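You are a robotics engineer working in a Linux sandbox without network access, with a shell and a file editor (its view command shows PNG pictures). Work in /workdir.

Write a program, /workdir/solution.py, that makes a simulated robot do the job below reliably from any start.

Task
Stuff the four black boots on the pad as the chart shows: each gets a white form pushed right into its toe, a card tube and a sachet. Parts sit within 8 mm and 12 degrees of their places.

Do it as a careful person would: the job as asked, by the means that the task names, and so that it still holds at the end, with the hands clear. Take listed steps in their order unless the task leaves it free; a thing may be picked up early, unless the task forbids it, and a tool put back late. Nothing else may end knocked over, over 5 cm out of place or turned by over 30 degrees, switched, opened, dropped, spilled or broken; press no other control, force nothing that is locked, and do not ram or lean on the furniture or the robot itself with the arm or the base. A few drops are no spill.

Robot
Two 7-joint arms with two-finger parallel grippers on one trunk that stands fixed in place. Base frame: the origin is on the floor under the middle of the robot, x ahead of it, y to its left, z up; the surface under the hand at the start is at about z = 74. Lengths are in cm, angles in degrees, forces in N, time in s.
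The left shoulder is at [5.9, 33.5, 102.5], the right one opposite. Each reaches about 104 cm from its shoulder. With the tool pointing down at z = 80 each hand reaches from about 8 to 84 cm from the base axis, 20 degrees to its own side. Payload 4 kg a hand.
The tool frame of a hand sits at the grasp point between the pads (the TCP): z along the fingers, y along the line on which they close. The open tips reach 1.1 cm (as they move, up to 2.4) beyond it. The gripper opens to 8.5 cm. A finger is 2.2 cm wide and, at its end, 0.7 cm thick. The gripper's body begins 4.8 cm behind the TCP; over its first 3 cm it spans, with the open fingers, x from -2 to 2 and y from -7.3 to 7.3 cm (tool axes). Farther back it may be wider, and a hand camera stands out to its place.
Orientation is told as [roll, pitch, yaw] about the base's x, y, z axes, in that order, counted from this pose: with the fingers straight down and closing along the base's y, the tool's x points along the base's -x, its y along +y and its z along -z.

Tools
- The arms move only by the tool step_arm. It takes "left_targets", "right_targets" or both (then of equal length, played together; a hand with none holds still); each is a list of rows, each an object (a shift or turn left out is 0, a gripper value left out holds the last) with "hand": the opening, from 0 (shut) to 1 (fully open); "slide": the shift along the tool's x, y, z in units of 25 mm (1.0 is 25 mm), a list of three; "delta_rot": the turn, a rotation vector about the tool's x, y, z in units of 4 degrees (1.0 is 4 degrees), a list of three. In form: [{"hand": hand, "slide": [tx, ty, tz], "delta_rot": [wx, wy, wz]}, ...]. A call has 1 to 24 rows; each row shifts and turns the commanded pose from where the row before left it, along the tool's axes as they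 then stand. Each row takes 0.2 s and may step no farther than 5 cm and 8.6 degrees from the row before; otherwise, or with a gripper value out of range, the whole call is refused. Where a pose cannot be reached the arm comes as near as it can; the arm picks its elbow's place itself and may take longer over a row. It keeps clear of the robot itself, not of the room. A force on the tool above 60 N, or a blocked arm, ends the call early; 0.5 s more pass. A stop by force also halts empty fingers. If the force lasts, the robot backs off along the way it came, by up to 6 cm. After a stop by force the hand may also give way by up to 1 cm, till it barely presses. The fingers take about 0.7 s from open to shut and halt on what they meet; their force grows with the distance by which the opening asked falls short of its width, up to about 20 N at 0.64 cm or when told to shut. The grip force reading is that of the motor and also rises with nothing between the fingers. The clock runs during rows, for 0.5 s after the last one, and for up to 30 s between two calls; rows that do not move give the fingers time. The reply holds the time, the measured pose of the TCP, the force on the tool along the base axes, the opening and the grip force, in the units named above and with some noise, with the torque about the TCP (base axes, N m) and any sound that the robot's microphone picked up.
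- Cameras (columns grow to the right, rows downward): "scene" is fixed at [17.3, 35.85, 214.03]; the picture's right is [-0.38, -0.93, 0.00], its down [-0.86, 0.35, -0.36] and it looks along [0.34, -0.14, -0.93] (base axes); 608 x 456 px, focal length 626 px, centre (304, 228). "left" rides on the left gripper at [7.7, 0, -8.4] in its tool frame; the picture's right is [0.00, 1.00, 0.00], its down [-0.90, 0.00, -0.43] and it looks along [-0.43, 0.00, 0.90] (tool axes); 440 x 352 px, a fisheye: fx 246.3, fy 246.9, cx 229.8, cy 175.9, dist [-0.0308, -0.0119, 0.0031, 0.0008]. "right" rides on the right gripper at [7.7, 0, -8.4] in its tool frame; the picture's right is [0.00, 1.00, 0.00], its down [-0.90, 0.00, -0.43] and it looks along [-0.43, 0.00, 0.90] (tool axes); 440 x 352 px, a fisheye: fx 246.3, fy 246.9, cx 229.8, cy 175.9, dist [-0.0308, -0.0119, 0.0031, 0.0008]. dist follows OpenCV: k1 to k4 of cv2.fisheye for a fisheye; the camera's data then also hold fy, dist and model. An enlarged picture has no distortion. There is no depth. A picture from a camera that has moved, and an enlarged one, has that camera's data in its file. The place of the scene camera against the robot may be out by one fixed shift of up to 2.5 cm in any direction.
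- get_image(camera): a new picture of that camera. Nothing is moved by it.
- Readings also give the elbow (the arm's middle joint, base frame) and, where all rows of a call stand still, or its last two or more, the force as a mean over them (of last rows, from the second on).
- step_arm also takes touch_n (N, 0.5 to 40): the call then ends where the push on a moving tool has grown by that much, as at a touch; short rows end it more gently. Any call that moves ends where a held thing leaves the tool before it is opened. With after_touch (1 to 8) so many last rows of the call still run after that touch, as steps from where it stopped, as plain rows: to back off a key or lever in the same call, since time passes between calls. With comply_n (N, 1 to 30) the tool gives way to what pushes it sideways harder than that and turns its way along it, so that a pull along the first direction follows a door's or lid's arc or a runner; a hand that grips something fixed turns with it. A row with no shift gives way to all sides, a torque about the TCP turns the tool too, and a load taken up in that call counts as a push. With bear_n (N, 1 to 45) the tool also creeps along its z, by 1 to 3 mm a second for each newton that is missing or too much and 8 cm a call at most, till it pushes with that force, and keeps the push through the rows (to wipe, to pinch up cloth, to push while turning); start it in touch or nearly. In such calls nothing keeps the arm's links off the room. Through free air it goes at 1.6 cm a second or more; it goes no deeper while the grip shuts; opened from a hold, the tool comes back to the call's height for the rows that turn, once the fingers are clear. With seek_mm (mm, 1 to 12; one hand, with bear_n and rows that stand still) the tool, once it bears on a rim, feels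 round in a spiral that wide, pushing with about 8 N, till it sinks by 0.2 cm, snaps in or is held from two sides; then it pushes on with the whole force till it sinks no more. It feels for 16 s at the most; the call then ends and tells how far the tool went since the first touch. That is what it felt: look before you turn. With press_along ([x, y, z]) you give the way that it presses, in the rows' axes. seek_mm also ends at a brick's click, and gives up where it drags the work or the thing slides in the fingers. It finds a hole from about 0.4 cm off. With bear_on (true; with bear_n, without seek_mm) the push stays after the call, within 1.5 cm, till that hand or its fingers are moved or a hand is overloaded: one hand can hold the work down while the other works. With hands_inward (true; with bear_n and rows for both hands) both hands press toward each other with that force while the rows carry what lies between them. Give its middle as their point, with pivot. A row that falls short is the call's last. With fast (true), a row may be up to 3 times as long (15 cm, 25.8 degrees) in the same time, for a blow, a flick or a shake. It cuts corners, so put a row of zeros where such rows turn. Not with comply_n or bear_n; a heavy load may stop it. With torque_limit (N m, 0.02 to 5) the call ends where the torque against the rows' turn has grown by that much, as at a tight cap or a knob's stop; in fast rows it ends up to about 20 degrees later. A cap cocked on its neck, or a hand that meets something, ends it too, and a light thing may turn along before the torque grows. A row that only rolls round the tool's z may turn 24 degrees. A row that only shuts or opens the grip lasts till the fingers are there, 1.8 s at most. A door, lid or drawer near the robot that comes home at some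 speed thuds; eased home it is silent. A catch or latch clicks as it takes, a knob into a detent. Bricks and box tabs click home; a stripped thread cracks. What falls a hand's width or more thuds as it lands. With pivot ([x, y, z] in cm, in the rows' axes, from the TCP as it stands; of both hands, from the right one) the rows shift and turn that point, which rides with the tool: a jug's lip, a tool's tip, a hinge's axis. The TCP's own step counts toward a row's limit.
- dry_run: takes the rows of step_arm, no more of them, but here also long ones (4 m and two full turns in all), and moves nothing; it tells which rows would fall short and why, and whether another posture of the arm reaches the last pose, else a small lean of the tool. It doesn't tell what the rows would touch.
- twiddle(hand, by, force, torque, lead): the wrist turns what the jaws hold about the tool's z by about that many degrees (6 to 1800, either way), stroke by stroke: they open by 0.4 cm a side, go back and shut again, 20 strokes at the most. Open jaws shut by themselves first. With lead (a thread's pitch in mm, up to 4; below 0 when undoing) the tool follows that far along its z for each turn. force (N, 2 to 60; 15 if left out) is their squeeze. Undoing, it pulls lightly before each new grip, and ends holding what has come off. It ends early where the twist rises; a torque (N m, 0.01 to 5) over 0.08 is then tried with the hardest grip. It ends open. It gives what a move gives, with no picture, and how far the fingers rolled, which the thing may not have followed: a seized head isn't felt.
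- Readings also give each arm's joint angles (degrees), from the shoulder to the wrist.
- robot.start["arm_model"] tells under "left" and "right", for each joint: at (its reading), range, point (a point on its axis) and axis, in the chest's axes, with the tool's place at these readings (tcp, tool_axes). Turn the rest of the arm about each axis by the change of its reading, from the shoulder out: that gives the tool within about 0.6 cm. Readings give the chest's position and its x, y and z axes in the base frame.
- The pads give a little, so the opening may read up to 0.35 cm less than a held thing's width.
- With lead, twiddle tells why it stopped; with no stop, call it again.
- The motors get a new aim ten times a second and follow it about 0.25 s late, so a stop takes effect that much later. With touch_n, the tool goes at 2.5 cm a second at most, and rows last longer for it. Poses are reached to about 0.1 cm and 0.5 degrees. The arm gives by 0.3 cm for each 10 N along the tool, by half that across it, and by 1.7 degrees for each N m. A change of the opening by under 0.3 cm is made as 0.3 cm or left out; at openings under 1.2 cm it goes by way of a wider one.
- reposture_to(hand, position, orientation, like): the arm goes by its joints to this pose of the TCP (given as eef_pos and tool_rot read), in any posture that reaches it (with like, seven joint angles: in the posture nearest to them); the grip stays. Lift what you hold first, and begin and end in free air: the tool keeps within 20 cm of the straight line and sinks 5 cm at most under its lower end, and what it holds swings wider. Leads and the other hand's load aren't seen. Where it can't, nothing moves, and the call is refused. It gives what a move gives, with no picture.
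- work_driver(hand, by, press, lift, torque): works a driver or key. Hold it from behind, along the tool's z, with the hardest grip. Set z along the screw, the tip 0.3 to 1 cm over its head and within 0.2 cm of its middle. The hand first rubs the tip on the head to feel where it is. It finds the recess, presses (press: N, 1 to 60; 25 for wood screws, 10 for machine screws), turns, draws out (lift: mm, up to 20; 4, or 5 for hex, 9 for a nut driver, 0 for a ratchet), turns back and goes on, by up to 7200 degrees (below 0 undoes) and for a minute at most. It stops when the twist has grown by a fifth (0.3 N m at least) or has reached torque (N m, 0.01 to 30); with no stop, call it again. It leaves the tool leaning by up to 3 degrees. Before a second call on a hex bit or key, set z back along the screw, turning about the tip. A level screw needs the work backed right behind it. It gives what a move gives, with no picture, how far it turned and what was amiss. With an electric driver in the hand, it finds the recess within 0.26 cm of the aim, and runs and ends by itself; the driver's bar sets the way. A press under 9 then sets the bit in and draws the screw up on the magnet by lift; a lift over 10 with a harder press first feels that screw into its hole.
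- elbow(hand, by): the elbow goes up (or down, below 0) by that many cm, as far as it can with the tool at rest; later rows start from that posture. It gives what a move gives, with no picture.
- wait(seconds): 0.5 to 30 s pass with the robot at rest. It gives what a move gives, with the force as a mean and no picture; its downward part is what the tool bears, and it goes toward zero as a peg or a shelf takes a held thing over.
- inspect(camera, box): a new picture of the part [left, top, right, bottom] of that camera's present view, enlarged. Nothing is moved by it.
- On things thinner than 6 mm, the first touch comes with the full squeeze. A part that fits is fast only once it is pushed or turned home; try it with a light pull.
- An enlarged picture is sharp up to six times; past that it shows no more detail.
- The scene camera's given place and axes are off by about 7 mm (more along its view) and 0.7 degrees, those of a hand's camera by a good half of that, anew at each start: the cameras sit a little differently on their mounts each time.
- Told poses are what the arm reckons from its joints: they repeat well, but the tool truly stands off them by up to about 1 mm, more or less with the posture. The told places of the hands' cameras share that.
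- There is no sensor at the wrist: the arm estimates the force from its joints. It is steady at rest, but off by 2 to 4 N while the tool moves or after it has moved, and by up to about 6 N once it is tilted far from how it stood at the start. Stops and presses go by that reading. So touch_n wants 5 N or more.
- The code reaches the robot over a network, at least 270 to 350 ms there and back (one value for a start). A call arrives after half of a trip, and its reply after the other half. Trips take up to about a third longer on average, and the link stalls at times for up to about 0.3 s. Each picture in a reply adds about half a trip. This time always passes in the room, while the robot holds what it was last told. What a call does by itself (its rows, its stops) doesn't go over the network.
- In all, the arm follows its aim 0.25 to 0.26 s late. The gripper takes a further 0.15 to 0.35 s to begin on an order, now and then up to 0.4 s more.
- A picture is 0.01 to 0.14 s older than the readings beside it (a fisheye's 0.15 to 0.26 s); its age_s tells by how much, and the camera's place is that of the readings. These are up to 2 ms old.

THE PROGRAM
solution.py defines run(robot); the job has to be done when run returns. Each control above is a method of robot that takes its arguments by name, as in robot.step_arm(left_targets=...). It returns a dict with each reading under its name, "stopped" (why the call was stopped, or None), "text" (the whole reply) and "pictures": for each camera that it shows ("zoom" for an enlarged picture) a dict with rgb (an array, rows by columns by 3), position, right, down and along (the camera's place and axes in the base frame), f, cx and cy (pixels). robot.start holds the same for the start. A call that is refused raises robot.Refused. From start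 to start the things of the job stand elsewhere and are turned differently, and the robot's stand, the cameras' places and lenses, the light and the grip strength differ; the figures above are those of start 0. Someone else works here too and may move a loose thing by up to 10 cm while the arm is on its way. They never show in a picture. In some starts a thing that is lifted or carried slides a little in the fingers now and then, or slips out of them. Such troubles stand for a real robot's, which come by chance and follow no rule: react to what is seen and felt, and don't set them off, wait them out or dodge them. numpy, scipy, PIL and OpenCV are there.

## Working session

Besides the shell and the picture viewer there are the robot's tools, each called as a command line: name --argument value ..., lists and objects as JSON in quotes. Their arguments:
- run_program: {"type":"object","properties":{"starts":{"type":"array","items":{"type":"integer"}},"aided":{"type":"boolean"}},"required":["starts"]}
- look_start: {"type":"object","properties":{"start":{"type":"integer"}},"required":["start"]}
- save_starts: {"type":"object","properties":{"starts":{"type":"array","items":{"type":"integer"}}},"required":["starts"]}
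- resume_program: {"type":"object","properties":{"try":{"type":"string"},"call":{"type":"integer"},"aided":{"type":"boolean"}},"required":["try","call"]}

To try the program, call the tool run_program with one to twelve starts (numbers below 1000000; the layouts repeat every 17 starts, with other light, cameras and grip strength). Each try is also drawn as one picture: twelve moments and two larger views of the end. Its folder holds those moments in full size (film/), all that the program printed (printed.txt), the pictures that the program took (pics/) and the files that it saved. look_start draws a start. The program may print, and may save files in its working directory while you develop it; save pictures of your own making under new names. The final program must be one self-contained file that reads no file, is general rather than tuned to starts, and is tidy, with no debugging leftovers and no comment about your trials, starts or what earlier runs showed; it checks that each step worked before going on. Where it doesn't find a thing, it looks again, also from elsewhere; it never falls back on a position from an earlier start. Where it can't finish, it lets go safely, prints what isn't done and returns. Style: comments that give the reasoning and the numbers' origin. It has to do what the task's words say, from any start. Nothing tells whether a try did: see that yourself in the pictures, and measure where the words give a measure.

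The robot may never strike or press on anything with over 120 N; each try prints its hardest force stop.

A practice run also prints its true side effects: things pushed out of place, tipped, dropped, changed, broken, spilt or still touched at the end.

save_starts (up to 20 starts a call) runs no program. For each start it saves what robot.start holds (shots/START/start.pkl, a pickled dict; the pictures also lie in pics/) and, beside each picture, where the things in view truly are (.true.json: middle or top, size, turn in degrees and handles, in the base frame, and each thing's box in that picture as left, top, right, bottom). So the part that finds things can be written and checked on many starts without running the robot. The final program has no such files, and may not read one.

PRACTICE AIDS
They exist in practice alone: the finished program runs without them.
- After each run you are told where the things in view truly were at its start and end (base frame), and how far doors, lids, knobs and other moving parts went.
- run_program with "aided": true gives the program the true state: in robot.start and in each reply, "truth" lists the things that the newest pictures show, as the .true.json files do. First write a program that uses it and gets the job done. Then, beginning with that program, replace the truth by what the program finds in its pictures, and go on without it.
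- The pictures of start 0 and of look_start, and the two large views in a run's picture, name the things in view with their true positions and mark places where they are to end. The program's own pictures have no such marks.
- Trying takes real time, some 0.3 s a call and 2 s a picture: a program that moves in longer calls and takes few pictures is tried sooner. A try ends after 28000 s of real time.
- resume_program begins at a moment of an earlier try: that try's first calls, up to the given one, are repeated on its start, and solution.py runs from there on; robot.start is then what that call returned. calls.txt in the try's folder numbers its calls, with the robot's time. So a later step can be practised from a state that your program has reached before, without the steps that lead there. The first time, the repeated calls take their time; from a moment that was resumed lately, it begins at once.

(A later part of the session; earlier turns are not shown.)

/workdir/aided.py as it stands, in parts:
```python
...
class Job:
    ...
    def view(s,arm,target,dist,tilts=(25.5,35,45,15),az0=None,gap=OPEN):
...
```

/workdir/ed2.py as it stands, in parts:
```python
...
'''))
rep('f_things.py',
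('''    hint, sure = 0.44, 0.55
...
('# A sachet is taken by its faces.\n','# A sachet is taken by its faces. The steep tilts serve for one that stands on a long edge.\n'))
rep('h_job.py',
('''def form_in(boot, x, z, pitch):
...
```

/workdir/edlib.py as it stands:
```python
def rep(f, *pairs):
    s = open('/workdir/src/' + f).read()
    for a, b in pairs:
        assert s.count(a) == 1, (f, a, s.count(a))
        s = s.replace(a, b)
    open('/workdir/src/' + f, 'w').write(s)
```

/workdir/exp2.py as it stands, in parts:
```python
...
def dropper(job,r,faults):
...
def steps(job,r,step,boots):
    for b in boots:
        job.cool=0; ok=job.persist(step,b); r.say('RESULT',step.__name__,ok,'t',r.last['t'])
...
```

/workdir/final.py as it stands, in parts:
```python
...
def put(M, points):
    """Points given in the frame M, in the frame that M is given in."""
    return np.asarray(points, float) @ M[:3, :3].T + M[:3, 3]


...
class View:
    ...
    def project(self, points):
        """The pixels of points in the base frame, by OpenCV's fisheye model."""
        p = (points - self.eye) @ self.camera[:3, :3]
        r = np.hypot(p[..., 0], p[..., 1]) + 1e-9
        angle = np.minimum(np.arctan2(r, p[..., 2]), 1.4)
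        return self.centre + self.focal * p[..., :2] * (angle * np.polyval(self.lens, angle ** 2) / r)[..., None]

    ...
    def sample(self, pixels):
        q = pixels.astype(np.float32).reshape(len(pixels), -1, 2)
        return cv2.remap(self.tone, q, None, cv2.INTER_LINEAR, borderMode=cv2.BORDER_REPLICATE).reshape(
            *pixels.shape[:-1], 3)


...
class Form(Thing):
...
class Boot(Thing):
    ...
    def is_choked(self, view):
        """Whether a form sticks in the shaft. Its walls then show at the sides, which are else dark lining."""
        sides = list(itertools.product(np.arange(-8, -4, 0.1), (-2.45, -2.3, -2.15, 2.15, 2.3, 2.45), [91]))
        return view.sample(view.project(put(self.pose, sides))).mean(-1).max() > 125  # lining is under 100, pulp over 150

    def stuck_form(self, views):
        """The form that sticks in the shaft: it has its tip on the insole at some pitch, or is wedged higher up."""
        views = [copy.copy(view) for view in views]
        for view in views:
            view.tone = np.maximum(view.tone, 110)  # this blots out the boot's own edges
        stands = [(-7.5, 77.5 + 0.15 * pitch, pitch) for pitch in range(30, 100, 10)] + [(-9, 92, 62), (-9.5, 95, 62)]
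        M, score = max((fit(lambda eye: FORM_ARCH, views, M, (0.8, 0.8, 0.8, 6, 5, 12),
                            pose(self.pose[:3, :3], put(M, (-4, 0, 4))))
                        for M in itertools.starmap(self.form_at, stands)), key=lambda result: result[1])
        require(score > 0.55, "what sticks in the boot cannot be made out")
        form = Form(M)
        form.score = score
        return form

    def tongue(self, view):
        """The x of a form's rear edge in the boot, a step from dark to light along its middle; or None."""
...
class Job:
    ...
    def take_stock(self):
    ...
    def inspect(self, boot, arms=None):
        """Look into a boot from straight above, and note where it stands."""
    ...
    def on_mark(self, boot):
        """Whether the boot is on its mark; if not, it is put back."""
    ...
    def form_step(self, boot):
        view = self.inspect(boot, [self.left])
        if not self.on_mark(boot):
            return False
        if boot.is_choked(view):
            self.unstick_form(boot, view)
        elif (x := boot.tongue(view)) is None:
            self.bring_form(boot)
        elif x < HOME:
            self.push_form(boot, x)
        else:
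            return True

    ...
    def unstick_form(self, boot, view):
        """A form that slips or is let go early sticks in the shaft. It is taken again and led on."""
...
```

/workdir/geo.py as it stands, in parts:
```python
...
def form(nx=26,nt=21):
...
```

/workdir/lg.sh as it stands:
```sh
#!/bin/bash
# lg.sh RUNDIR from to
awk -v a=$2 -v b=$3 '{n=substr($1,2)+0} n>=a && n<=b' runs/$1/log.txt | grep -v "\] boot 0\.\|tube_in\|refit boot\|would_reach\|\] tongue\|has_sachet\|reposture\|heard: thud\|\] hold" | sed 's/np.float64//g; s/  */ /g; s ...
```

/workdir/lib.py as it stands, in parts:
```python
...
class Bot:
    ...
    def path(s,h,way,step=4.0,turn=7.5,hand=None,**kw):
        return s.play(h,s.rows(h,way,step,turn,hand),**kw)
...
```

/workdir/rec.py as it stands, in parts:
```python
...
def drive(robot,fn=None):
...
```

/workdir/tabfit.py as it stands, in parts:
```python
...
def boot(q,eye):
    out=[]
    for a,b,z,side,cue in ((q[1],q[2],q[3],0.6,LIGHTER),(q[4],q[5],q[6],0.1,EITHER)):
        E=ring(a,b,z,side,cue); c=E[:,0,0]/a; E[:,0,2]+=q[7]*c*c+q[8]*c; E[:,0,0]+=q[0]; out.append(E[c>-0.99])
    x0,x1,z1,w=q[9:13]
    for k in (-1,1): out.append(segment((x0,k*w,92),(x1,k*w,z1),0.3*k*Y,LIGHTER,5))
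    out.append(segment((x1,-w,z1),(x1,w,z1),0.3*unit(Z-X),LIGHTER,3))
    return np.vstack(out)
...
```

```bash
cd /workdir && cat src/d_view.py src/e_shapes.py
```

```text
# ---------------------------------------------------------------- pictures

CAMERA = shift(7.7, 0, -8.4) @ spin(-25.56 * Y) @ spin(90 * Z)  # the hand camera in the tool frame, as told
PINHOLE = (1 / 3, 2 / 15, 17 / 315, 62 / 2835)  # an enlarged picture as a fisheye: the tangent's series


class View:
    """A hand camera's picture. The mount corrects the camera's told place; white is the table's colour."""

    def __init__(self, picture, gap, mount=np.eye(4), white=160.0):
        self.rgb, self.gap = picture["rgb"], gap
        axes = np.c_[picture["right"], picture["down"], picture["along"]]
        self.told = pose(Rotation.from_matrix(axes).as_matrix(), picture["position"])
        self.focal = np.array([picture["f"], picture.get("fy", picture["f"])])
        self.centre = np.array([picture["cx"], picture["cy"]])
        self.lens = np.r_[picture.get("dist", PINHOLE)[::-1], 1]
        self.adjust(mount, white)

    def adjust(self, mount, white):
        self.camera = self.told @ mount
        self.free = self.unhidden()
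        # Tones put the table at 200; the square root evens out grain and contrast from black leather to white pulp.
        tone = 200 * np.sqrt((self.rgb + 2.0) / white)
        grey = tone.mean(-1, keepdims=True)
        self.tone = np.float32(gaussian_filter(grey, (0.7, 0.7, 0)) + gaussian_filter(tone - grey, (1.1, 1.1, 0)))

    @property
    def eye(self):
        return self.camera[:3, 3]

    def project(self, points):
        """The pixels of points in the base frame, by OpenCV's fisheye model."""
        p = (points - self.eye) @ self.camera[:3, :3]
        r = np.hypot(p[..., 0], p[..., 1]) + 1e-9
        angle = np.minimum(np.arctan2(r, p[..., 2]), 1.4)
        return self.centre + self.focal * p[..., :2] * (angle * np.polyval(self.lens, angle ** 2) / r)[..., None]

    def rays(self, pixels):
        """Unit rays in the camera's own axes."""
        q = (pixels - self.centre) / self.focal
        r = angle = norm(q)[..., None] + 1e-9
        for _ in range(8):
            angle = r / np.polyval(self.lens, angle ** 2)
        return np.concatenate([np.sin(angle) * q / r, np.cos(angle)], -1)

    def unhidden(self):
        """The pixels that show the room: not the hand, the picture's border or the fisheye's black corners."""
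        mask = np.zeros(self.rgb.shape[:2], np.uint8)
        cv2.circle(mask, tuple(self.centre.astype(int).tolist()), 238, 1, -1)  # the radius of the lens's circle
        mask[:2] = mask[-2:] = mask[:, :2] = mask[:, -2:] = 0
        g, r = self.gap / 2, tip_reach(self.gap)
        # Corners of a finger, of its links and of the palm, in the tool frame, as they show in the camera.
        pieces = [[(1.1, g, r), (1.1, g + 0.7, r), (1.1, g + 1.35, r - 1.1), (1.1, g + 1.35, r - 3.8),
                   (1.1, g, r - 3.8)],
                  [(1.4, g, r - 3.7), (1.4, g + 2, r - 3.7), (1.4, g + 3.3, r - 4.6), (1.95, 0.3, -6.5),
                   (1.95, g + 0.1, r - 4.2), (1.4, 6.5 + 0.22 * g, -6.3), (2.0, 5, -8)],
                  [(2.1, 0, -4.7), (2.1, 2.5, -4.7), (2.1, 4, -8), (2.1, 0, -8)]]
        for piece, side in itertools.product(pieces, (-1, 1)):
            corners = np.vstack([np.multiply(piece, (front, side, 1)) for front in (-1, 1)])
            pixels = self.project(put(self.told @ inv(CAMERA), corners))
            cv2.fillConvexPoly(mask, cv2.convexHull(pixels.round().astype(np.int32)), 0)
        return cv2.erode(mask, np.ones((5, 5), np.uint8)) > 0

    def behind(self, points):
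        """The same view without what a convex thing with these points hides."""
        view, hidden = copy.copy(self), np.zeros(self.free.shape, np.uint8)
        cv2.fillConvexPoly(hidden, cv2.convexHull(self.project(points).round().astype(np.int32)), 1)
        view.free = self.free & (cv2.dilate(hidden, np.ones((11, 11), np.uint8)) == 0)
        return view

    def shows(self, pixels):
        u, v = np.moveaxis(pixels.round().astype(int), -1, 0)
        return self.free[v.clip(0, self.free.shape[0] - 1), u.clip(0, self.free.shape[1] - 1)]

    def sample(self, pixels):
        q = pixels.astype(np.float32).reshape(len(pixels), -1, 2)
        return cv2.remap(self.tone, q, None, cv2.INTER_LINEAR, borderMode=cv2.BORDER_REPLICATE).reshape(
            *pixels.shape[:-1], 3)


# Things are found by their outlines. An outline is an array of edge elements, each four vectors: a point, the
# edge's direction, a step to one side (as far as the colour there holds), and a cue: how that side differs,
# as weights on the red, green and blue tones. The weights bring a usual edge to a contrast of 5 to 20.
LIGHTER, EITHER = np.full(3, 1 / 3), np.zeros(3)
BLUER = np.array([-1.5, 0, 1.5])  # pulp is 3 % bluer than the table, in shadow too
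BROWNER = -0.2 * BLUER


def pulp_colour(tone):
    """From 0 to 1. Blue less red is about 0 on the table, 4 to 5 on a form and over 8 on the chart."""
    blue = tone[..., 2] - tone[..., 0]
    return np.interp(blue, (0, 3.2, 6.3, 8.5), (0, 1, 1, 0)) * np.interp(tone[..., 1], (120, 150), (0, 1))


def outline(points, side, cue, along=None):
    """Edge elements at the points of a curve."""
    points = np.asarray(points, float)
    along = np.gradient(points, axis=0) if along is None else along
    return np.stack(np.broadcast_arrays(points, unit(along), side, cue), 1)


def segment(a, b, side, cue, n=6):
    """Edge elements on the line from a to b."""
    return outline(np.linspace(a, b, n + 2)[1:-1], side, cue, np.subtract(b, a))


def carried(M, edges):
    """The outline of a thing at the pose M."""
    out = edges.copy()
    out[:, :3] = edges[:, :3] @ M[:3, :3].T
    out[:, 0] += M[:3, 3]
    return out


def seen_as(shape, M, view):
    """shape(eye) gives the outline that an eye sees, both in the thing's own frame."""
    return shape(put(inv(M), view.eye))


def in_picture(view, edges):
    """The elements' pixels, and unit steps along them and across them toward their cue's side."""
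    point, along, side, _ = edges.transpose(1, 0, 2)
    at = view.project(point)
    along = unit(view.project(point + 0.05 * along) - at)
    across = along[:, ::-1] * (1, -1)
    return at, along, across * np.where(dot(view.project(point + 0.1 * side) - at, across) < 0, -1, 1)[:, None]


def contrast(view, cue, a, b, along=np.zeros((1, 1, 2))):
    """How far the tones at the pixels a differ from those at b as the cues say (elements by rows)."""
    step = np.mean([view.sample(a + d) - view.sample(b + d) for d in along], 0)
    return np.where(cue.any(1)[:, None], dot(step, cue[:, None]), abs(step.mean(-1))) * (view.shows(a) & view.shows(b))


def find_edges(view, edges, reach):
    """For each element the nearest clear edge in the picture: its normal, its pixel and a weight (0: none)."""
    at, along, across = in_picture(view, edges)
    offsets = np.arange(-reach, reach + 0.1, 0.5)
    a, b = (at[:, None] + (offsets + k)[:, None] * across[:, None] for k in (1, -1))
    found = contrast(view, edges[:, 3], a, b, [k * along[:, None] for k in (-1.5, 0, 1.5)])
    before, peak, after, offsets = found[:, :-2], found[:, 1:-1], found[:, 2:], offsets[1:-1]
    weight = np.where((peak >= before) & (peak > after) & (peak > 1.5), peak / (abs(peak) + 6), 0)  # grain: up to 1.5
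    best = (weight * np.exp(-0.7 * (offsets / reach) ** 2)).argmax(1)
    before, peak, after, weight = (a[np.arange(len(best)), best] for a in (before, peak, after, weight))
    offset = offsets[best] + 0.25 * np.clip((after - before) / (2 * peak - before - after + 1e-6), -1, 1)
    return across, at + offset[:, None] * across, weight * view.shows(at)


def search(shape, views, attitudes, middle, extent, step, colour):
    """Slide a shape over a grid round the middle (x, y) in each attitude. Gives (score, pose), the best first."""
    grid = np.array(list(itertools.product(*(np.arange(-e, e + 0.01, step) for e in extent), [0]))) + (*middle[:2], 0)
    blocks = np.unique((grid - grid[0]) // 12, axis=0, return_inverse=True)[1].ravel()  # an outline holds over 12 cm
    total, count = np.zeros((2, len(attitudes), len(grid)))
    for (k, A), view, block in itertools.product(enumerate(attitudes), views, range(blocks.max() + 1)):
        spots = grid[blocks == block]
        edges = carried(A, seen_as(shape, shift(*spots.mean(0)) @ A, view))
        edges = edges[edges[:, 3].any(1) & (norm(edges[:, 2]) > 0.25)]
        edges = edges[::1 + len(edges) // 45]
        if len(edges):
            a, b = (view.project(spots[:, None] + edges[:, 0] + sign * edges[:, 2]) for sign in (1, -1))
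            shown, a, b = view.shows(a) & view.shows(b), view.sample(a), view.sample(b)
            agrees = colour(a) - colour(b) if colour else np.clip(dot(a - b, edges[:, 3]) / 4, -1, 1)
            worth = 0.03 + unit(view.eye - spots - edges[:, 0].mean(0))[:, 2] ** 8  # from above, less is hidden
            total[k, blocks == block] += worth * (shown * agrees).mean(1)
            count[k, blocks == block] += worth * shown.mean(1)
    scores = total / (count + 0.06)  # a glimpse counts for less than a full view
    found, best = [], scores.max(0)
    while best.max() > 0.1 and len(found) < 12:
        i = best.argmax()
        found.append((best[i], shift(*grid[i]) @ attitudes[scores[:, i].argmax()]))
        best[norm(grid - grid[i]) < 4] = 0
    return found


def fit(shape, views, guess, spread, pivot):
    """Move a shape's outline onto the edges in the views. Gives its pose and how well it then matches.

    spread says how far the thing may be from the guess, in cm along and degrees about the pivot's axes.
    """
    scale, rest = np.diag(spread)[np.nonzero(spread)], inv(pivot) @ guess

    def placed(x):
        change, M = x @ scale, np.tile(np.eye(4), (*x.shape[:-1], 1, 1))
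        M[..., :3, :3], M[..., :3, 3] = Rotation.from_rotvec(change[..., 3:], degrees=True).as_matrix(), change[..., :3]
        return pivot @ M @ rest

    def outlines(M):
        seen = [(view, seen_as(shape, M, view)) for view in views]
        return [(view, edges) for view, edges in seen if len(edges)]

    def settle(x):
        for reach in (5, 3, 2):  # pixels
            M = placed(x)
            seen = [(view, edges[:, 0], *find_edges(view, carried(M, edges), reach)) for view, edges in outlines(M)]

            def misses(dx):
                M = placed(x + dx)
                return np.concatenate([weight * dot(view.project(put(M, points)) - pixels, across)
                                       for view, points, across, pixels, weight in seen] + [0.4 * (x + dx)])

            x = x + least_squares(misses, 0 * x, loss="cauchy", f_scale=reach / 6, max_nfev=10).x
        return placed(x), match(shape, views, placed(x))

    # Shadows and seams give false edges, so the whole range is tried roughly before the best places are settled.
    tries = np.random.default_rng(0).uniform(-1.2, 1.2, (min(3000, 40 ** len(scale)), len(scale)))
    poses, rough = placed(tries), np.zeros(len(tries))
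    for view, edges in outlines(guess):
        edges = edges[::1 + len(edges) // 70]
        across = 2 * in_picture(view, carried(guess, edges))[2][:, None]
        at = view.project((poses[:, :3, :3] @ edges[:, 0].T + poses[:, :3, 3:]).transpose(2, 0, 1))
        found = contrast(view, edges[:, 3], at + across, at - across)
        rough += (found / (abs(found) + 10)).mean(0)
    starts = [0 * tries[0]]
    for _ in range(3):
        starts.append(tries[rough.argmax()])
        rough[norm(tries - starts[-1]) < 0.35] = -9
    return max(map(settle, starts), key=lambda result: result[1])


def match(shape, views, M):
    """How well the pictures bear out the shape at this pose, from 0 to 1."""
    scores = []
    for view in views:
        edges = carried(M, seen_as(shape, M, view))
        if len(edges):
            across, pixels, weight = find_edges(view, edges, 2.5)
            at = view.project(edges[:, 0])
            scores += list((np.minimum(2 * weight, 1) * np.exp(-dot(at - pixels, across) ** 2 / 2))[view.shows(at)])
    return sum(scores) / max(len(scores), 16)


def pad_edges():
    """The edges of the open hand's pads as its own camera sees them, in the tool frame."""
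    face, tip = 4.26, tip_reach(OPEN)
    inner, outer, root = face + 0.11, face + 0.635, tip - 3.74  # the light plate behind the dark rubber
    edges = np.vstack([segment((1.1, inner, tip - 0.3), (1.1, inner, root), Y, LIGHTER, 8),
                       segment((1.1, outer, tip - 1.4), (1.1, outer, root), -Y, LIGHTER),
                       segment((1.1, inner, root), (1.1, outer, root), Z, LIGHTER, 4),
                       segment((-1.1, face, tip - 0.3), (-1.1, face, root), -X, LIGHTER, 8),
                       segment((1, face, tip), (-1, face, tip), Z, LIGHTER)])
    return np.vstack([edges, carried(np.diag([1, -1, 1, 1]), edges)])


def matched_rays(views):
    """Rows of two views' numbers and their rays to a feature that both show."""
    sift = cv2.SIFT_create(contrastThreshold=0.02, enable_precise_upscale=True)
    found, pairs = [], []
    for view in views:
        grey = cv2.cvtColor(view.rgb, cv2.COLOR_RGB2GRAY)
        grey = cv2.resize(grey, None, fx=2, fy=2, interpolation=cv2.INTER_CUBIC)
        keys, looks = sift.detectAndCompute(grey, view.free.astype(np.uint8).repeat(2, 0).repeat(2, 1))
        found.append((view.rays(np.array([k.pt for k in keys]).reshape(-1, 2) / 2 - 0.25), looks))
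    for i, j in itertools.combinations(range(len(views)), 2):
        if norm(views[i].eye - views[j].eye) > 3 and min(len(found[i][0]), len(found[j][0])) > 2:
            for a, b in cv2.BFMatcher().knnMatch(found[i][1], found[j][1], k=2):
                if a.distance < 0.7 * b.distance:  # Lowe's ratio test
                    pairs.append([i, j, *found[i][0][a.queryIdx], *found[j][0][a.trainIdx]])
    return np.array(pairs).reshape(-1, 8)


def calibrate(views):
    """A camera's true seat on its mount and the table's colour in it, from several views with the hand open.

    Rays to a far feature must meet, which settles the camera's turn; the finger pads must show where they are,
    which settles its place.
    """
    pairs, told = matched_rays(views), np.array([view.told for view in views])

    def mount(x):
        return shift(*x[:3]) @ spin(x[3:])

    def ray_misses(x, pairs):
        A, B = ((told @ mount(x))[pairs[:, k].astype(int)] for k in (0, 1))
        a, b = dot(A[:, :3, :3], pairs[:, None, 2:5]), dot(B[:, :3, :3], pairs[:, None, 5:])
        across_a, across_b = (np.cross(B[:, :3, 3] - A[:, :3, 3], ray) for ray in (a, b))
        return views[0].focal[0] * dot(across_a, b) / np.hypot(norm(across_a), norm(across_b))  # pixels

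    hand = copy.copy(views[0])  # in the mean of all views only the fingers stay sharp
    hand.tone, hand.free = np.mean([view.tone for view in views], 0), np.ones_like(hand.free)
    pads = carried(hand.told @ inv(CAMERA), pad_edges())
    x = np.zeros(6)
    for limit, reach in ((6, 0), (2, 0), (1.5, 3), (1, 2)):  # pixels
        good = pairs[abs(ray_misses(x, pairs)) < limit]
        hand.camera = hand.told @ mount(x)
        if reach == 3:  # the pads may be 25 pixels from where they are expected, so they are searched for first
            moved = fit(lambda eye: pads, [hand], np.eye(4), (0.6, 0.6, 0.6, 0, 0, 0), hand.told)[0]
            x[:3] -= moved[:3, 3] @ hand.told[:3, :3]
            hand.camera = hand.told @ mount(x)
        across, pixels, weight = find_edges(hand, pads, max(reach, 2))

        def misses(x):
            hand.camera = hand.told @ mount(x)
            on_pads = (reach > 0) * weight * dot(hand.project(pads[:, 0]) - pixels, across)
            # The rays' errors go together (they are the arm's), so their number must not outvote the pads.
            return np.r_[ray_misses(x, good) * min(1, 10 / np.sqrt(len(good) + 1)), on_pads, 0.5 * x]

        x = least_squares(misses, x, loss="soft_l1", f_scale=0.3).x
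    return mount(x), table_colour(views)


def table_colour(views):
    """The commonest light colour on a grid over the table."""
    grid = np.array(list(itertools.product(range(34, 90), range(-60, 80), [TABLE])))
    colours = []
    for view in views:
        pixels = view.project(grid)
        u, v = pixels[view.shows(pixels)].round().astype(int).T
        colours.append(gaussian_filter(view.rgb + 2.0, (1.5, 1.5, 0))[v, u])
    colours = np.vstack(colours)
    colours = colours[colours[:, 1] > 0.7 * np.percentile(colours[:, 1], 85)]
    blue = colours[:, 2] / colours[:, 0]
    for width in (0.06, 0.03, 0.015, 0.015):
        alike = abs(blue - np.median(blue)) < width
        colours, blue = colours[alike], blue[alike]
    return colours.mean(0)


# ---------------------------------------------------------------- the things' shapes, measured in pictures

def ring(a, b, z, side, cue, n=36):
    """An ellipse round the z axis; side is the step outward."""
    t = np.arange(n) * 360 / n
    along = np.c_[-a * sin(t), b * cos(t), 0 * t]
    return outline(np.c_[a * cos(t), b * sin(t), z + 0 * t], side * unit(np.cross(along, Z)), cue, along)


# A form is a thin shell, open below and behind. Its frame lies on the table, x toward the tip. Each rib, from the
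# cut rear edge to the tip, gives the x and z of its feet, the x and z of its crest, and its half width.
RIBS = [(-2.5, 0.2, -8.0, 9.35, 3.33), (-1.15, 0.2, -4.6, 6.35, 3.23), (1.0, 0.25, -1.3, 4.55, 3.13),
        (3.5, 0.25, 3.5, 3.8, 2.9), (5.45, 0.3, 6.55, 2.95, 2.7), (6.3, 0.35, 7.9, 0.5, 2.4)]


def form_surface():
    foot_x, foot_z, crest_x, crest_z, width = PchipInterpolator(range(6), RIBS)(np.linspace(0, 5, 21)).T[..., None]
    t = np.linspace(2, 178, 31)
    aside, rise = np.sign(cos(t)) * abs(cos(t)) ** 0.87, sin(t) ** 0.87  # a little squarer than an ellipse
    return np.stack([foot_x + (crest_x - foot_x) * rise ** 0.53, width * aside, foot_z + (crest_z - foot_z) * rise], -1)


FORM = form_surface()
FORM_NORMALS = unit(np.cross(np.gradient(FORM, axis=1), np.gradient(FORM, axis=0)))
FORM_FOOT = np.array([-3.3, 0, 0.4])  # between its rear lower corners
FORM_ARCH = outline(FORM[0], -0.3 * FORM_NORMALS[0], LIGHTER)  # its rear edge, from behind and against a boot


def form_outline(eye):
    """Where the shell turns away from the eye, and those of its free edges that face it."""
    sight = unit(eye - FORM)
    facing, forward = dot(FORM_NORMALS, sight), unit(np.gradient(FORM, axis=0))
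    points, inward, along = [], [], []
    for f, S, N in ((facing, FORM, FORM_NORMALS), (facing.T, FORM.swapaxes(0, 1), FORM_NORMALS.swapaxes(0, 1))):
        i, j = np.nonzero(f[:, 1:] * f[:, :-1] < 0)  # where the surface turns away
        s = (f[i, j] / (f[i, j] - f[i, j + 1]))[:, None]
        points.append(S[i, j] + s * (S[i, j + 1] - S[i, j]))
        inward.append(-N[i, j] - s * (N[i, j + 1] - N[i, j]))
        along.append(np.cross(inward[-1], eye - points[-1]))
    outside, below = facing > 0, eye[2] < 0
    cut = dot(forward[0], sight[0]) < -0.3  # where the rear edge shows its brown cut face
    for where, into, shown in ((np.s_[:, 0], FORM[:, 1] - FORM[:, 0], outside[:, 0] != below),
                               (np.s_[:, -1], FORM[:, -2] - FORM[:, -1], outside[:, -1] != below),
                               (np.s_[-1, ::2], -forward[-1, ::2], outside[-1, ::2] != below),
                               (np.s_[0], forward[0], (outside[0] | below) & ~cut)):
        points.append(FORM[where][shown])
        inward.append(into[shown])
        along.append(np.gradient(FORM[where], axis=0)[shown])
    points, inward, along = np.vstack(points), unit(np.vstack(inward)), np.vstack(along)
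    behind = dot(eye - FORM[0, 15], (-0.88, 0, -0.47)) > -0.5 * abs(eye[1])  # the plane of the rear edge
    cut &= outside[0] | behind
    rear, out, round_ = FORM[0][cut], FORM_NORMALS[0][cut], np.gradient(FORM[0], axis=0)[cut]
    return np.vstack([outline(points, 1.5 * inward, BLUER, along), outline(points, 0.5 * inward, EITHER, along),
                      outline(rear, -0.1 * out, BROWNER - LIGHTER / 2, round_)])


def boot_rim(out, side):
    """A line round a boot's mouth, so far outside the middle of its piping. It rises toward both ends.

    A boot's frame lies under the middle of its length, at floor level, x toward the toe.
    """
    rim = ring(6.06 + out, 3.73 + out, 91.02, side, LIGHTER, 48)
    c = rim[:, 0, 0] / (6.06 + out)
    rim[:, 0] += np.c_[-6.85 + 0 * c, 0 * c, 0.74 * c ** 2 + 0.35 * c]
    return rim[c > -0.99]


# The pull tab stands at the back of the mouth, and tells the heel's end from the toe's.
TAB = np.vstack([segment((-12.67, 0.67 * k, 92), (-13.13, 0.67 * k, 93.9), 0.3 * k * Y, LIGHTER, 4) for k in (-1, 1)]
                + [segment((-13.13, -0.67, 93.9), (-13.13, 0.67, 93.9), 0.2 * (Z - X), LIGHTER, 3)])
MOUTH = np.vstack([boot_rim(0, 0.6), TAB])
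TUBE_OUT, TUBE_IN, TUBE_LONG = 2.76, 2.485, 16.0  # its radii and its length
TUBE_END = np.vstack([ring(2.8, 2.8, TUBE_LONG, -0.1, EITHER), ring(2.47, 2.47, TUBE_LONG, 0.1, LIGHTER)])  # in a boot


def tube_outline(eye):
    """A tube's frame lies in its lower end."""
    edges = []
    for z, facing in ((0, eye[2] < 0), (TUBE_LONG, eye[2] > TUBE_LONG)):
        outer = ring(TUBE_OUT, TUBE_OUT, z, -0.4, BROWNER, 28)
        near = dot(eye[:2] - outer[:, 0, :2], outer[:, 0, :2]) > 0
        if facing:
            outer[near, 2] /= 4
            outer[near, 3] = LIGHTER  # the cut end against the wall
            far = ring(TUBE_IN, TUBE_IN, TUBE_LONG - z, 0.2, EITHER, 28)  # as far as it shows through the bore
            through = eye + (far[:, 0] - eye) * (z - eye[2]) / (TUBE_LONG - z - eye[2])
            edges += [outer, ring(TUBE_IN, TUBE_IN, z, 0.1, LIGHTER, 28), far[norm(through[:, :2]) < TUBE_IN - 0.15]]
        else:
            outer[:, 2] = 0.4 * np.sign(TUBE_LONG / 2 - z) * Z
            edges.append(outer[near])
    away = norm(eye[:2])
    for k in (-1, 1) if away > TUBE_OUT + 1 else ():
        a = np.degrees(np.arctan2(eye[1], eye[0]) + k * np.arccos(TUBE_OUT / away))
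        out = np.array([cos(a), sin(a), 0])
        edges.append(segment(TUBE_OUT * out, TUBE_OUT * out + TUBE_LONG * Z, -0.6 * out, BROWNER, 13))
    return np.vstack(edges)


SLOTS = [(x, y) for x in (-3.58, 3.58) for y in (-2.46, 2.46)]  # in the sachets' rack; each is 4.26 by 1


def rack_outline(eye):
    """The rack's frame lies on the table, x along its slots."""
    a, b, top = 6.95, 4.47, 2.16  # half its length, half its width, its height
    edges = []
    for x, y in SLOTS:
        mirror = np.diag([np.sign(x), np.sign(y), 1, 1])
        end, flank = np.where(put(mirror, eye)[:2] > (a, b), 0, top)  # of a side that shows, the foot is the outline
        quarter = [segment((a, 0, end), (a, b, end), -0.6 * X, BROWNER, 4),
                   segment((0, b, flank), (a, b, flank), -0.6 * Y, BROWNER, 6)]
        edges += [carried(mirror, e) for e in quarter]
        for k in (-1, 1):
            edges += [segment((x - 2.13, y + 0.5 * k, top), (x + 2.13, y + 0.5 * k, top), 0.1 * k * Y, LIGHTER, 4),
                      segment((x + 2.13 * k, y - 0.5, top), (x + 2.13 * k, y + 0.5, top), 0.1 * k * X, LIGHTER, 2)]
    return np.vstack(edges)


# A sachet is a pillow of 4 x 0.8 x 5.2 cm. Its frame lies in its lower seam, x along that.
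PILLOW = np.array([*itertools.product((-2, 2), [0], (0, 5.2)),
                   *itertools.product((-0.8, 0.8), (-0.36, 0.36), (1.3, 3.9))])


def sachet_outline(eye):
    """The hull of its corners, as the eye sees them."""
    sight = unit(2.6 * Z - eye)
    seen = (PILLOW - eye) @ axes_along(sight, np.roll(sight, 1) * (1, -1, 2))
    corners = PILLOW[cv2.convexHull(np.float32(seen[:, :2] / seen[:, 2:]), returnPoints=False)[:, 0]]
    edges = []
    for a, b in zip(corners, np.roll(corners, 1, 0)):
        across = np.cross(b - a, sight)
        inward = unit(across) * np.sign(dot(across, 2.6 * Z - a))
        edges += [segment(a, b, step * inward, cue, 1 + int(1.5 * norm(across)))
                  for step, cue in ((0.35, BLUER), (0.2, EITHER))]
    return np.vstack(edges)
```

```bash
cd /workdir && cp -r src src_old51 && python - <<'E'
from edlib import rep
rep('f_things.py',
("""        return view.sample(view.project(put(self.pose, sides))).mean(-1).max() > 125  # lining is under 100, pulp over 150
""","""        tone = view.sample(view.project(put(self.pose, sides))).mean(-1)
        return tone.max() > 125  # the lining is under 100, pulp over 150
"""),
("""        form = Form(M)
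        form.score = score
        return form
""","""        return Form(M)
"""))
rep('h_job.py',
("""        view = self.inspect(boot, [self.left])
        if not self.on_mark(boot):
            return False
        if boot.is_choked(view):
            self.unstick_form(boot, view)
        elif (x := boot.tongue(view)) is None:
""","""        view = self.inspect(boot, [self.left])
        if boot.is_choked(view):  # this comes first: such a boot cannot be taken by its mouth
            self.unstick_form(boot, view)
        elif not self.on_mark(boot):
            return False
        elif (x := boot.tongue(view)) is None:
"""))
E
./build.sh; awk 'length>120' final.py; python -c "import final"; python -m pyflakes final.py 2>/dev/null
cat >> exp2.py <<'E'
def sachets4(job,r):
    job.take_stock()
    steps(job,r,job.tube_step,job.boots)
    dropper(job,r,dict(sachet=[(4,0,1),(8,5,0.4),(3,10,4)]))
    steps(job,r,job.sachet_step,job.boots[::-1])
E
cat > solution.py <<'E'
import sys; sys.path.insert(0,'/workdir')
from rec import drive
import exp2
def run(robot): drive(robot,exp2.sachets4)
E
```

```text
(no output)
```

run_program --starts '[2,10,13]' --aided true

```text
start 2: the program ran to its end; ended at 1015 s after 484 calls; force stops 0; side effects: none; picture: runs/052_start2/film.png
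truly, at the start (base frame, cm): marked boot pad middle [52.2, 16.2, 74.2], turned -94.0 degrees; left black boot middle [53.5, 34.3, 84.2], turned -4.0 degrees; right black boot middle [52.6, 23.2, 84.2], turned -4.0 degrees; left black boot middle [51.5, 9.2, 84.2], turned -4.0 degrees; right black boot middle [50.7, -2.0, 84.2], turned -4.0 degrees; white shoe form middle [40.5, 48.5, 78.9], turned -7.0 degrees; card tube middle [56.0, -20.3, 82.0], turned -129.0 degrees; silica gel sachet middle [42.3, -16.2, 77.1], turned -89.0 degrees; white shoe form middle [42.0, 58.7, 78.9], turned -5.0 degrees; card tube middle [53.7, -36.7, 82.0], turned -65.0 degrees; silica gel sachet middle [42.4, -23.3, 77.1], turned -89.0 degrees; white shoe form middle [62.5, 48.4, 78.9], turned -6.0 degrees; card tube middle [66.3, -17.5, 82.0], turned -128.0 degrees; silica gel sachet middle [47.3, -16.1, 77.1], turned -89.0 degrees; white shoe form middle [65.4, 62.1, 78.9], turned 16.0 degrees; card tube middle [62.8, -29.7, 82.0], turned 161.0 degrees
truly, at the end (base frame, cm): marked boot pad middle [52.2, 16.1, 74.2], turned -94.0 degrees; left black boot middle [53.5, 34.3, 84.2], turned -4.0 degrees; right black boot middle [52.6, 23.1, 84.2], turned -4.0 degrees; left black boot middle [51.5, 9.1, 84.2], turned -4.0 degrees; right black boot middle [50.7, -2.0, 84.2], turned -4.0 degrees; white shoe form middle [40.5, 48.5, 78.9], turned -7.0 degrees; card tube middle [45.5, 35.0, 85.7], turned -148.0 degrees; white shoe form middle [42.0, 58.7, 78.9], turned -5.0 degrees; card tube middle [42.8, -1.4, 85.7], turned -69.0 degrees; white shoe form middle [62.5, 48.4, 78.9], turned -6.0 degrees; card tube middle [44.6, 23.8, 85.7], turned -147.0 degrees; silica gel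 sachet middle [45.0, 35.2, 80.3], turned -170.0 degrees; white shoe form middle [65.4, 62.1, 78.9], turned 16.0 degrees; card tube middle [43.4, 10.0, 85.7], turned 161.0 degrees; left sole middle [52.5, -60.9, 76.7], turned 0.0 degrees; sole rest middle [52.2, -55.0, 75.1], turned -90.0 degrees
[129] Trouble: the tube slipped out.
[207] Trouble: the sachet slipped out.
[247] Trouble: the right arm finds no way to [ 43.  -1. 102.].
[311] Trouble: the sachet slipped out.
[406] Trouble: the sachet slipped out.
cpu 156 calls 484 t 1013.2

start 10: the program ran to its end; ended at 1111 s after 537 calls; force stops 0; side effects: none; picture: runs/052_start10/film.png
truly, at the start (base frame, cm): marked boot pad middle [47.2, 26.5, 74.2], turned -90.0 degrees; left black boot middle [47.1, 44.7, 84.2], turned 0.0 degrees; right black boot middle [47.1, 33.5, 84.2], turned 0.0 degrees; left black boot middle [47.1, 19.5, 84.2], turned 0.0 degrees; right black boot middle [47.1, 8.3, 84.2], turned 0.0 degrees; white shoe form middle [36.6, 58.4, 78.9], turned 1.0 degrees; card tube middle [48.9, -6.9, 82.0], turned 105.0 degrees; silica gel sachet middle [35.0, -9.9, 77.1], turned -100.0 degrees; white shoe form middle [37.5, 69.4, 78.9], turned 4.0 degrees; card tube middle [46.7, -27.0, 82.0], turned 95.0 degrees; silica gel sachet middle [33.8, -17.0, 77.1], turned -100.0 degrees; white shoe form middle [57.8, 58.8, 78.9], turned -3.0 degrees; card tube middle [66.5, -4.1, 82.0], turned 151.0 degrees; silica gel sachet middle [39.9, -10.8, 77.1], turned -100.0 degrees; white shoe form middle [57.0, 70.0, 78.9], turned -18.0 degrees; card tube middle [56.9, -16.2, 82.0], turned 41.0 degrees
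truly, at the end (base frame, cm): marked boot pad middle [47.2, 26.5, 74.2], turned -90.0 degrees; left black boot middle [47.1, 44.7, 84.2], turned 0.0 degrees; right black boot middle [47.1, 33.5, 84.2], turned 0.0 degrees; left black boot middle [47.1, 19.5, 84.2], turned 0.0 degrees; right black boot middle [47.1, 8.3, 84.2], turned 0.0 degrees; white shoe form middle [36.6, 58.4, 78.9], turned 1.0 degrees; card tube middle [39.3, 8.0, 85.7], turned -60.0 degrees; white shoe form middle [37.5, 69.4, 78.9], turned 4.0 degrees; card tube middle [39.2, 19.7, 85.7], turned 102.0 degrees; silica gel sachet middle [39.1, 44.8, 80.3], turned -30.0 degrees; white shoe form middle [57.8, 58.8, 78.9], turned -3.0 degrees; card tube middle [38.8, 44.8, 85.7], turned 120.0 degrees; white shoe form middle [57.0, 70.0, 78.9], turned -18.0 degrees; card tube middle [39.0, 33.5, 85.7], turned 82.0 degrees; left sole middle [47.4, -50.9, 76.7], turned 0.0 degrees
[80] Trouble: the tube slipped out.
[164] Trouble: the tube slipped out.
[254] Trouble: the sachet slipped out.
[320] Trouble: the sachet slipped out.
[393] Trouble: the sachet slipped out.
[470] Trouble: the arm was stopped.
cpu 171 calls 537 t 1108.8

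start 13: the program ran to its end; ended at 931 s after 431 calls; force stops 0; side effects: none; picture: runs/052_start13/film.png
truly, at the start (base frame, cm): marked boot pad middle [62.7, 20.4, 74.2], turned -96.0 degrees; left black boot middle [64.3, 38.5, 84.2], turned -6.0 degrees; right black boot middle [63.3, 27.4, 84.2], turned -6.0 degrees; left black boot middle [61.9, 13.4, 84.2], turned -6.0 degrees; right black boot middle [60.9, 2.3, 84.2], turned -6.0 degrees; white shoe form middle [50.9, 52.6, 78.9], turned 2.0 degrees; card tube middle [64.7, -13.0, 82.0], turned 173.0 degrees; silica gel sachet middle [48.4, -13.1, 77.1], turned -85.0 degrees; white shoe form middle [50.4, 61.8, 78.9], turned -2.0 degrees; card tube middle [61.6, -32.4, 82.0], turned -7.0 degrees; silica gel sachet middle [49.0, -20.3, 77.1], turned -85.0 degrees; white shoe form middle [71.7, 53.3, 78.9], turned -8.0 degrees; card tube middle [83.6, -12.7, 82.0], turned -150.0 degrees; silica gel sachet middle [53.4, -12.7, 77.1], turned -85.0 degrees; white shoe form middle [68.9, 68.4, 78.9], turned 33.0 degrees; card tube middle [78.8, -26.7, 82.0], turned 1.0 degrees
truly, at the end (base frame, cm): marked boot pad middle [62.7, 20.4, 74.2], turned -96.0 degrees; left black boot middle [64.3, 38.5, 84.2], turned -6.0 degrees; right black boot middle [63.3, 27.4, 84.2], turned -6.0 degrees; left black boot middle [61.9, 13.4, 84.2], turned -6.0 degrees; right black boot middle [60.9, 2.3, 84.2], turned -6.0 degrees; white shoe form middle [50.9, 52.6, 78.9], turned 2.0 degrees; card tube middle [56.4, 39.4, 85.7], turned 152.0 degrees; white shoe form middle [50.4, 61.8, 78.9], turned -2.0 degrees; card tube middle [55.4, 28.0, 85.7], turned -14.0 degrees; white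 shoe form middle [71.7, 53.3, 78.9], turned -8.0 degrees; card tube middle [52.9, 3.2, 85.7], turned 175.0 degrees; silica gel sachet middle [56.7, 39.3, 80.3], turned 174.0 degrees; white shoe form middle [68.9, 68.4, 78.9], turned 33.0 degrees; card tube middle [54.1, 14.0, 85.7], turned 25.0 degrees
[178] Trouble: the sachet slipped out.
[218] Trouble: the right arm finds no way to [ 53.   3. 102.].
[288] Trouble: the sachet slipped out.
[357] Trouble: the sachet slipped out.
cpu 172 calls 431 t 928.4
```

```bash
cd /workdir && for s in 2 10 13; do echo == $s; grep "RESULT\|JUDGE\|DROPPED\|PRINT\|rummage\|took sachet" runs/052_start$s/log.txt | sed 's/np.float64//g; s/  */ /g' | cut -c1-200; done; ./lg.sh 052_start2 205 300
```

```text
== 2
[93] RESULT tube_step True t 179.7
[115] RESULT tube_step True t 220.3
[129] PRINT Trouble: the tube slipped out.
[146] rummage [ 62.73 -29.74 84.82] tube[ 53.7 -36.7 82. ]0.77[0. 0. 1.] tube[ 62.4 -29.5 82. ]0.77[0. 0. 1.]
[167] RESULT tube_step True t 317.8
[188] RESULT tube_step True t 357.1
[204] took sachet right gap 0.77 tilt 0
[207] DROPPED sachet 4 0 1
[207] PRINT Trouble: the sachet slipped out.
[225] rummage [ 41.5 -16.16 84.04] sachet[ 37.9 -16.2 75.2]0.80[-0.01 0.91 0.4 ]
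[237] took sachet right gap 0.77 tilt 0
[247] PRINT Trouble: the right arm finds no way to [ 43. -1. 102.].
[268] rummage [ 47.16 -16.1 77.05] sachet[ 37.8 -16.2 75.2]0.84[-0.01 0.92 0.4 ] sachet[ 47. -16.3 76.9]0.62[0. 0. 1.]
[285] took sachet left gap 0.77 tilt 0
[296] RESULT sachet_step True t 595.6
[308] took sachet left gap 0.77 tilt 0
[311] DROPPED sachet 8 5 0.4
[311] PRINT Trouble: the sachet slipped out.
[333] rummage [ 47.22 -23.53 86.87] sachet[ 37.8 -16.2 75.3]0.83[-0.02 0.92 0.4 ] sachet[ 47.2 -16.2 77.9]0.69[-0.05 -0.01 1. ]
[345] took sachet right gap 3.79 tilt 17
[388] RESULT sachet_step True t 803.7
[403] took sachet left gap 0.72 tilt 3
[406] DROPPED sachet 3 10 4
[406] PRINT Trouble: the sachet slipped out.
[426] rummage [ 46.7 -13.41 84.15] sachet[ 46.9 -22.5 77.6]0.79[-0.63 -0.24 0.74] sachet[45.9 -9.3 76.4]0.76[-0.99 -0.06 0.12]
[436] took sachet right gap 0.77 tilt 29
[447] RESULT sachet_step True t 939.0
[466] took sachet right gap 0.77 tilt 37
[483] RESULT sachet_step True t 1013.2
[484] JUDGE boot 0.0 0 | form - | tube [-0. 0.1 -0.1] t1 | sachet [-0.5 0.3 -0.1] t169
[484] JUDGE boot 0.1 0 | form - | tube [-0. 0.1 -0.1] t1 | sachet -
[484] JUDGE boot 0.1 0 | form - | tube [-0.1 0.3 -0.1] t1 | sachet -
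[484] JUDGE boot 0.0 0 | form - | tube [ 0.1 0. -0.1] t1 | sachet -
== 10
[80] PRINT Trouble: the tube slipped out.
[98] rummage.would_reach dry: right hand would fall short: row 15, 16, 17 (row 15: joint 6, 7 at its end (1 is at the shoulder); short by 0.7 cm and 5.0 degrees; another posture of the arm r
[103] rummage [48.77 -6.99 93.26] tube[ 56.9 -16.2 82. ]0.74[0. 0. 1.] tube[38.3 -3.1 76.8]0.60[-1. 0. 0.]
[130] RESULT tube_step True t 256.2
[151] RESULT tube_step True t 299.1
[164] PRINT Trouble: the tube slipped out.
[186] rummage.would_reach dry: right hand would fall short: row 15, 16, 17, 18 (row 15: joint 6, 7 at its end (1 is at the shoulder); short by 0.4 cm and 2.0 degrees; another posture of the a
[191] rummage [ 46.76 -26.98 91.78] tube[ 46.9 -26.9 82. ]0.67[0. 0. 1.]
[212] RESULT tube_step True t 416.7
[235] RESULT tube_step True t 464.7
[251] took sachet right gap 0.75 tilt 0
[254] DROPPED sachet 4 0 1
[254] PRINT Trouble: the sachet slipped out.
[264] rummage.would_reach dry: right hand would fall short: row 20, 21, 22, 23 (row 20: the arm would meet the robot's body; short by 0.8 cm and 6.0 degrees; no clear posture reaches the last
[265] rummage.would_reach dry: right hand would fall short: row 22, 23, 24 (row 22: the arm would meet the robot's body; short by 1.1 cm and 12.0 degrees; no clear posture reaches the last po
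[268] rummage.would_reach dry: right hand would fall short: row 11, 12, 13, 14, 15 (row 11: the arm would meet the robot's body; short by 0.7 cm and 1.0 degrees; no clear posture reaches the 
[269] rummage.would_reach dry: right hand would fall short: row 21, 22, 23, 24 (row 21: the arm would meet the robot's body; short by 1.1 cm and 10.0 degrees; no clear posture reaches the las
[272] rummage.would_reach dry: right hand would fall short: row 11, 12, 13, 14, 15 (row 11: the arm would meet the robot's body; short by 0.6 cm and 1.0 degrees; no clear posture reaches the 
[273] rummage.would_reach dry: right hand would fall short: row 21, 22, 23, 24 (row 21: the arm would meet the robot's body; short by 1.1 cm and 10.0 degrees; no clear posture reaches the las
[282] rummage [ 34.44 -10.4 84.08] sachet[ 31. -10. 75.5]0.86[-0. 0.88 0.47]
[294] took sachet right gap 0.75 tilt 0
[305] RESULT sachet_step True t 592.4
[317] took sachet right gap 0.75 tilt 0
[320] DROPPED sachet 8 5 0.4
[320] PRINT Trouble: the sachet slipped out.
[330] rummage.would_reach dry: right hand would fall short: row 18, 19, 20, 23 (row 18: the arm would meet the robot's body; short by 0.7 cm and 6.0 degrees; no clear posture reaches the last
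[331] rummage.would_reach dry: right hand would fall short: row 20, 21, 22, 23, 24 (row 20: the arm would meet the robot's body; short by 0.5 cm and 7.0 degrees; no clear posture reaches the 
[334] rummage.would_reach dry: right hand would fall short: row 10, 11 (row 10: the arm would meet the robot's body; short by 0.4 cm and 1.0 degrees; no clear posture reaches the last pose fr
[335] rummage.would_reach dry: right hand would fall short: row 22, 23, 24 (row 22: the arm would meet the robot's body; short by 2.5 cm and 23.0 degrees; no clear posture reaches the last po
[338] rummage.would_reach dry: right hand would fall short: row 10, 11 (row 10: the arm would meet the robot's body; short by 0.5 cm and 1.0 degrees; no clear posture reaches the last pose fr
[339] rummage.would_reach dry: right hand would fall short: row 22, 23, 24 (row 22: the arm would meet the robot's body; short by 2.5 cm and 23.0 degrees; no clear posture reaches the last po
[348] rummage [ 33.9 -16.69 86.86] sachet[ 31. -10. 75.5]0.85[0.01 0.89 0.46] sachet[ 33.3 -18.8 77.7]0.64[-0.03 -0.03 1. ]
[360] took sachet right gap 0.75 tilt 0
[371] RESULT sachet_step True t 728.0
[390] took sachet left gap 3.8 tilt 13
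[393] DROPPED sachet 3 10 4
[393] PRINT Trouble: the sachet slipped out.
[409] rummage.would_reach dry: right hand would fall short: row 14, 15, 16, 17, 18 (row 14: the arm would meet the robot's body; short by 0.7 cm and 4.0 degrees; another posture of the arm re
[410] rummage.would_reach dry: right hand would fall short: row 17, 18, 19, 20, 21, 22, 23, 24 (row 17: the arm would meet the robot's body; short by 0.9 cm and 14.0 degrees; another posture 
[417] rummage.would_reach dry: right hand would fall short: row 11, 12, 13, 14, 15, 16, 17, 18, 19, 20, 21 (row 11: joint 4 at its end (1 is at the shoulder); short by 28.9 cm and 6.0 degrees
[423] rummage [28.5 -8.76 81.89] sachet[ 33.3 -18.8 78.1]0.63[-0.03 -0.03 1. ] sachet[29.3 -8.5 74.2]0.72[-0.09 1. -0. ]
[443] took sachet left gap 3.83 tilt 50
[455] RESULT sachet_step True t 923.6
[465] took sachet left gap 0.75 tilt 2
[470] PRINT Trouble: the arm was stopped.
[489] rummage.would_reach dry: right hand would fall short: row 10, 11 (row 10: the arm would meet the robot's body; short by 1.0 cm and 4.0 degrees; no clear posture reaches the last pose fr
[490] rummage.would_reach dry: right hand would fall short: row 5, 6, 7, 8, 9, 10, 11, 12, 13, 14, 15, 16, 19, 20, 21, 22, 23, 24 (row 5: the arm would meet the robot's body; short by 0.3 cm 
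[493] rummage.would_reach dry: right hand would fall short: row 11 (row 11: the arm would meet the robot's body; short by 3.8 cm and 7.0 degrees; no clear posture reaches the last pose from h
[494] rummage.would_reach dry: right hand would fall short: row 22, 23, 24 (row 22: the arm would meet the robot's body; short by 2.1 cm and 20.0 degrees; no clear posture reaches the last po
[497] rummage.would_reach dry: right hand would fall short: row 11 (row 11: the arm would meet the robot's body; short by 3.8 cm and 7.0 degrees; no clear posture reaches the last pose from h
[498] rummage.would_reach dry: right hand would fall short: row 22, 23, 24 (row 22: the arm would meet the robot's body; short by 2.1 cm and 20.0 degrees; no clear posture reaches the last po
[504] rummage.would_reach dry: right hand would fall short: row 18 (row 18: joint 1, 6 at its end (1 is at the shoulder); short by 1.3 cm and 7.0 degrees; another posture of the arm reaches t
[509] rummage [ 33.28 -18.84 78.1 ] sachet[ 33.2 -19.3 78.1]0.70[-1. 0.01 0. ]
[524] took sachet left gap 0.75 tilt 45
[536] RESULT sachet_step True t 1108.8
[537] JUDGE boot 0.0 0 | form - | tube [-0.3 0.1 -0.1] t1 | sachet [ 0. 0.1 -0.1] t179
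[537] JUDGE boot 0.0 0 | form - | tube [-0.1 0. -0.1] t1 | sachet -
[537] JUDGE boot 0.0 0 | form - | tube [ 0.1 0.2 -0.1] t2 | sachet -
[537] JUDGE boot 0.0 0 | form - | tube [ 0.2 -0.3 -0.1] t2 | sachet -
== 13
[88] RESULT tube_step True t 177.4
[111] RESULT tube_step True t 219.4
[137] RESULT tube_step True t 268.4
[159] RESULT tube_step True t 307.7
[175] took sachet right gap 0.76 tilt 0
[178] DROPPED sachet 4 0 1
[178] PRINT Trouble: the sachet slipped out.
[196] rummage [ 47.85 -12.78 84. ] sachet[ 44.4 -12.9 75.4]0.84[0.01 0.89 0.45]
[208] took sachet right gap 0.76 tilt 0
[218] PRINT Trouble: the right arm finds no way to [ 53. 3. 102.].
[228] rummage.would_reach dry: right hand would fall short: row 9, 10, 11 (row 9: joint 1 at its end (1 is at the shoulder); short by 0.7 cm and 4.0 degrees; another posture of the arm reache
[229] rummage.would_reach dry: right hand would fall short: row 12, 13, 14, 15, 16, 17, 18, 19, 20, 21, 22, 23, 24 (row 12: joint 1, 7 at its end (1 is at the shoulder); short by 0.2 cm and 3
[244] recover.rummage said: ['right hand out of reach, approached as far as the arm can: row 1']
[245] rummage [ 53.39 -12.7 77.05] sachet[ 44.4 -12.9 75.5]0.81[0.01 0.89 0.46] sachet[ 53.5 -12.7 77.5]0.64[-0.01 -0.06 1. ]
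[262] took sachet left gap 0.76 tilt 0
[273] RESULT sachet_step True t 567.8
[285] took sachet left gap 0.76 tilt 15
[288] DROPPED sachet 8 5 0.4
[288] PRINT Trouble: the sachet slipped out.
[311] rummage [ 53.78 -20.14 86.87] sachet[ 44.4 -12.9 75.5]0.83[0.01 0.89 0.45] sachet[ 54. -19.5 77.7]0.72[-0.47 -0.08 0.88] sachet[ 53.3 -12.8 76.9]0.59[0. 0. 1.]
[327] took sachet right gap 3.84 tilt 13
[340] RESULT sachet_step True t 727.3
[354] took sachet left gap 0.76 tilt 29
[357] DROPPED sachet 3 10 4
[357] PRINT Trouble: the sachet slipped out.
[380] rummage [ 51.78 -21.33 84.22] sachet[ 53.4 -12.7 76.9]0.61[0. 0. 1.] sachet[ 43.1 -23.8 74.6]0.66[ 0.12 0.99 -0.04]
[397] took sachet left gap 3.84 tilt 38
[409] RESULT sachet_step True t 892.4
[419] took sachet left gap 0.76 tilt 0
[430] RESULT sachet_step True t 928.4
[431] JUDGE boot 0.0 0 | form - | tube [ 0. 0.1 -0.1] t2 | sachet [ 0.4 0. -0.1] t2
[431] JUDGE boot 0.0 0 | form - | tube [ 0.1 -0.2 -0.1] t2 | sachet [ 0.5 -0.3 -0.1] t169
[431] JUDGE boot 0.0 0 | form - | tube [ 0.2 -0.2 -0.1] t2 | sachet -
[431] JUDGE boot 0.0 0 | form - | tube [-0.1 0.1 -0.1] t1 | sachet -
[207] DROPPED sachet 4 0 1
[207] PRINT Trouble: the sachet slipped out.
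[225] rummage [41.5 -16.16 84.04] sachet[37.9 -16.2 75.2]0.80[-0.01 0.91 0.4 ]
[233] refit rack 0.68 [44.77 -19.72 76. ] 91.1 
[233] refit rack 0.68 [44.77 -19.72 76. ] 91.1 
[237] took sachet right gap 0.77 tilt 0
[247] PRINT Trouble: the right arm finds no way to [43. -1. 102.].
[268] rummage [47.16 -16.1 77.05] sachet[37.8 -16.2 75.2]0.84[-0.01 0.92 0.4 ] sachet[47. -16.3 76.9]0.62[0. 0. 1.]
[281] refit rack 0.65 [44.71 -19.68 76. ] 91.5 
[281] refit rack 0.65 [44.71 -19.68 76. ] 91.5 
[285] took sachet left gap 0.77 tilt 0
[296] sachet_lean None
[296] RESULT sachet_step True t 595.6
```

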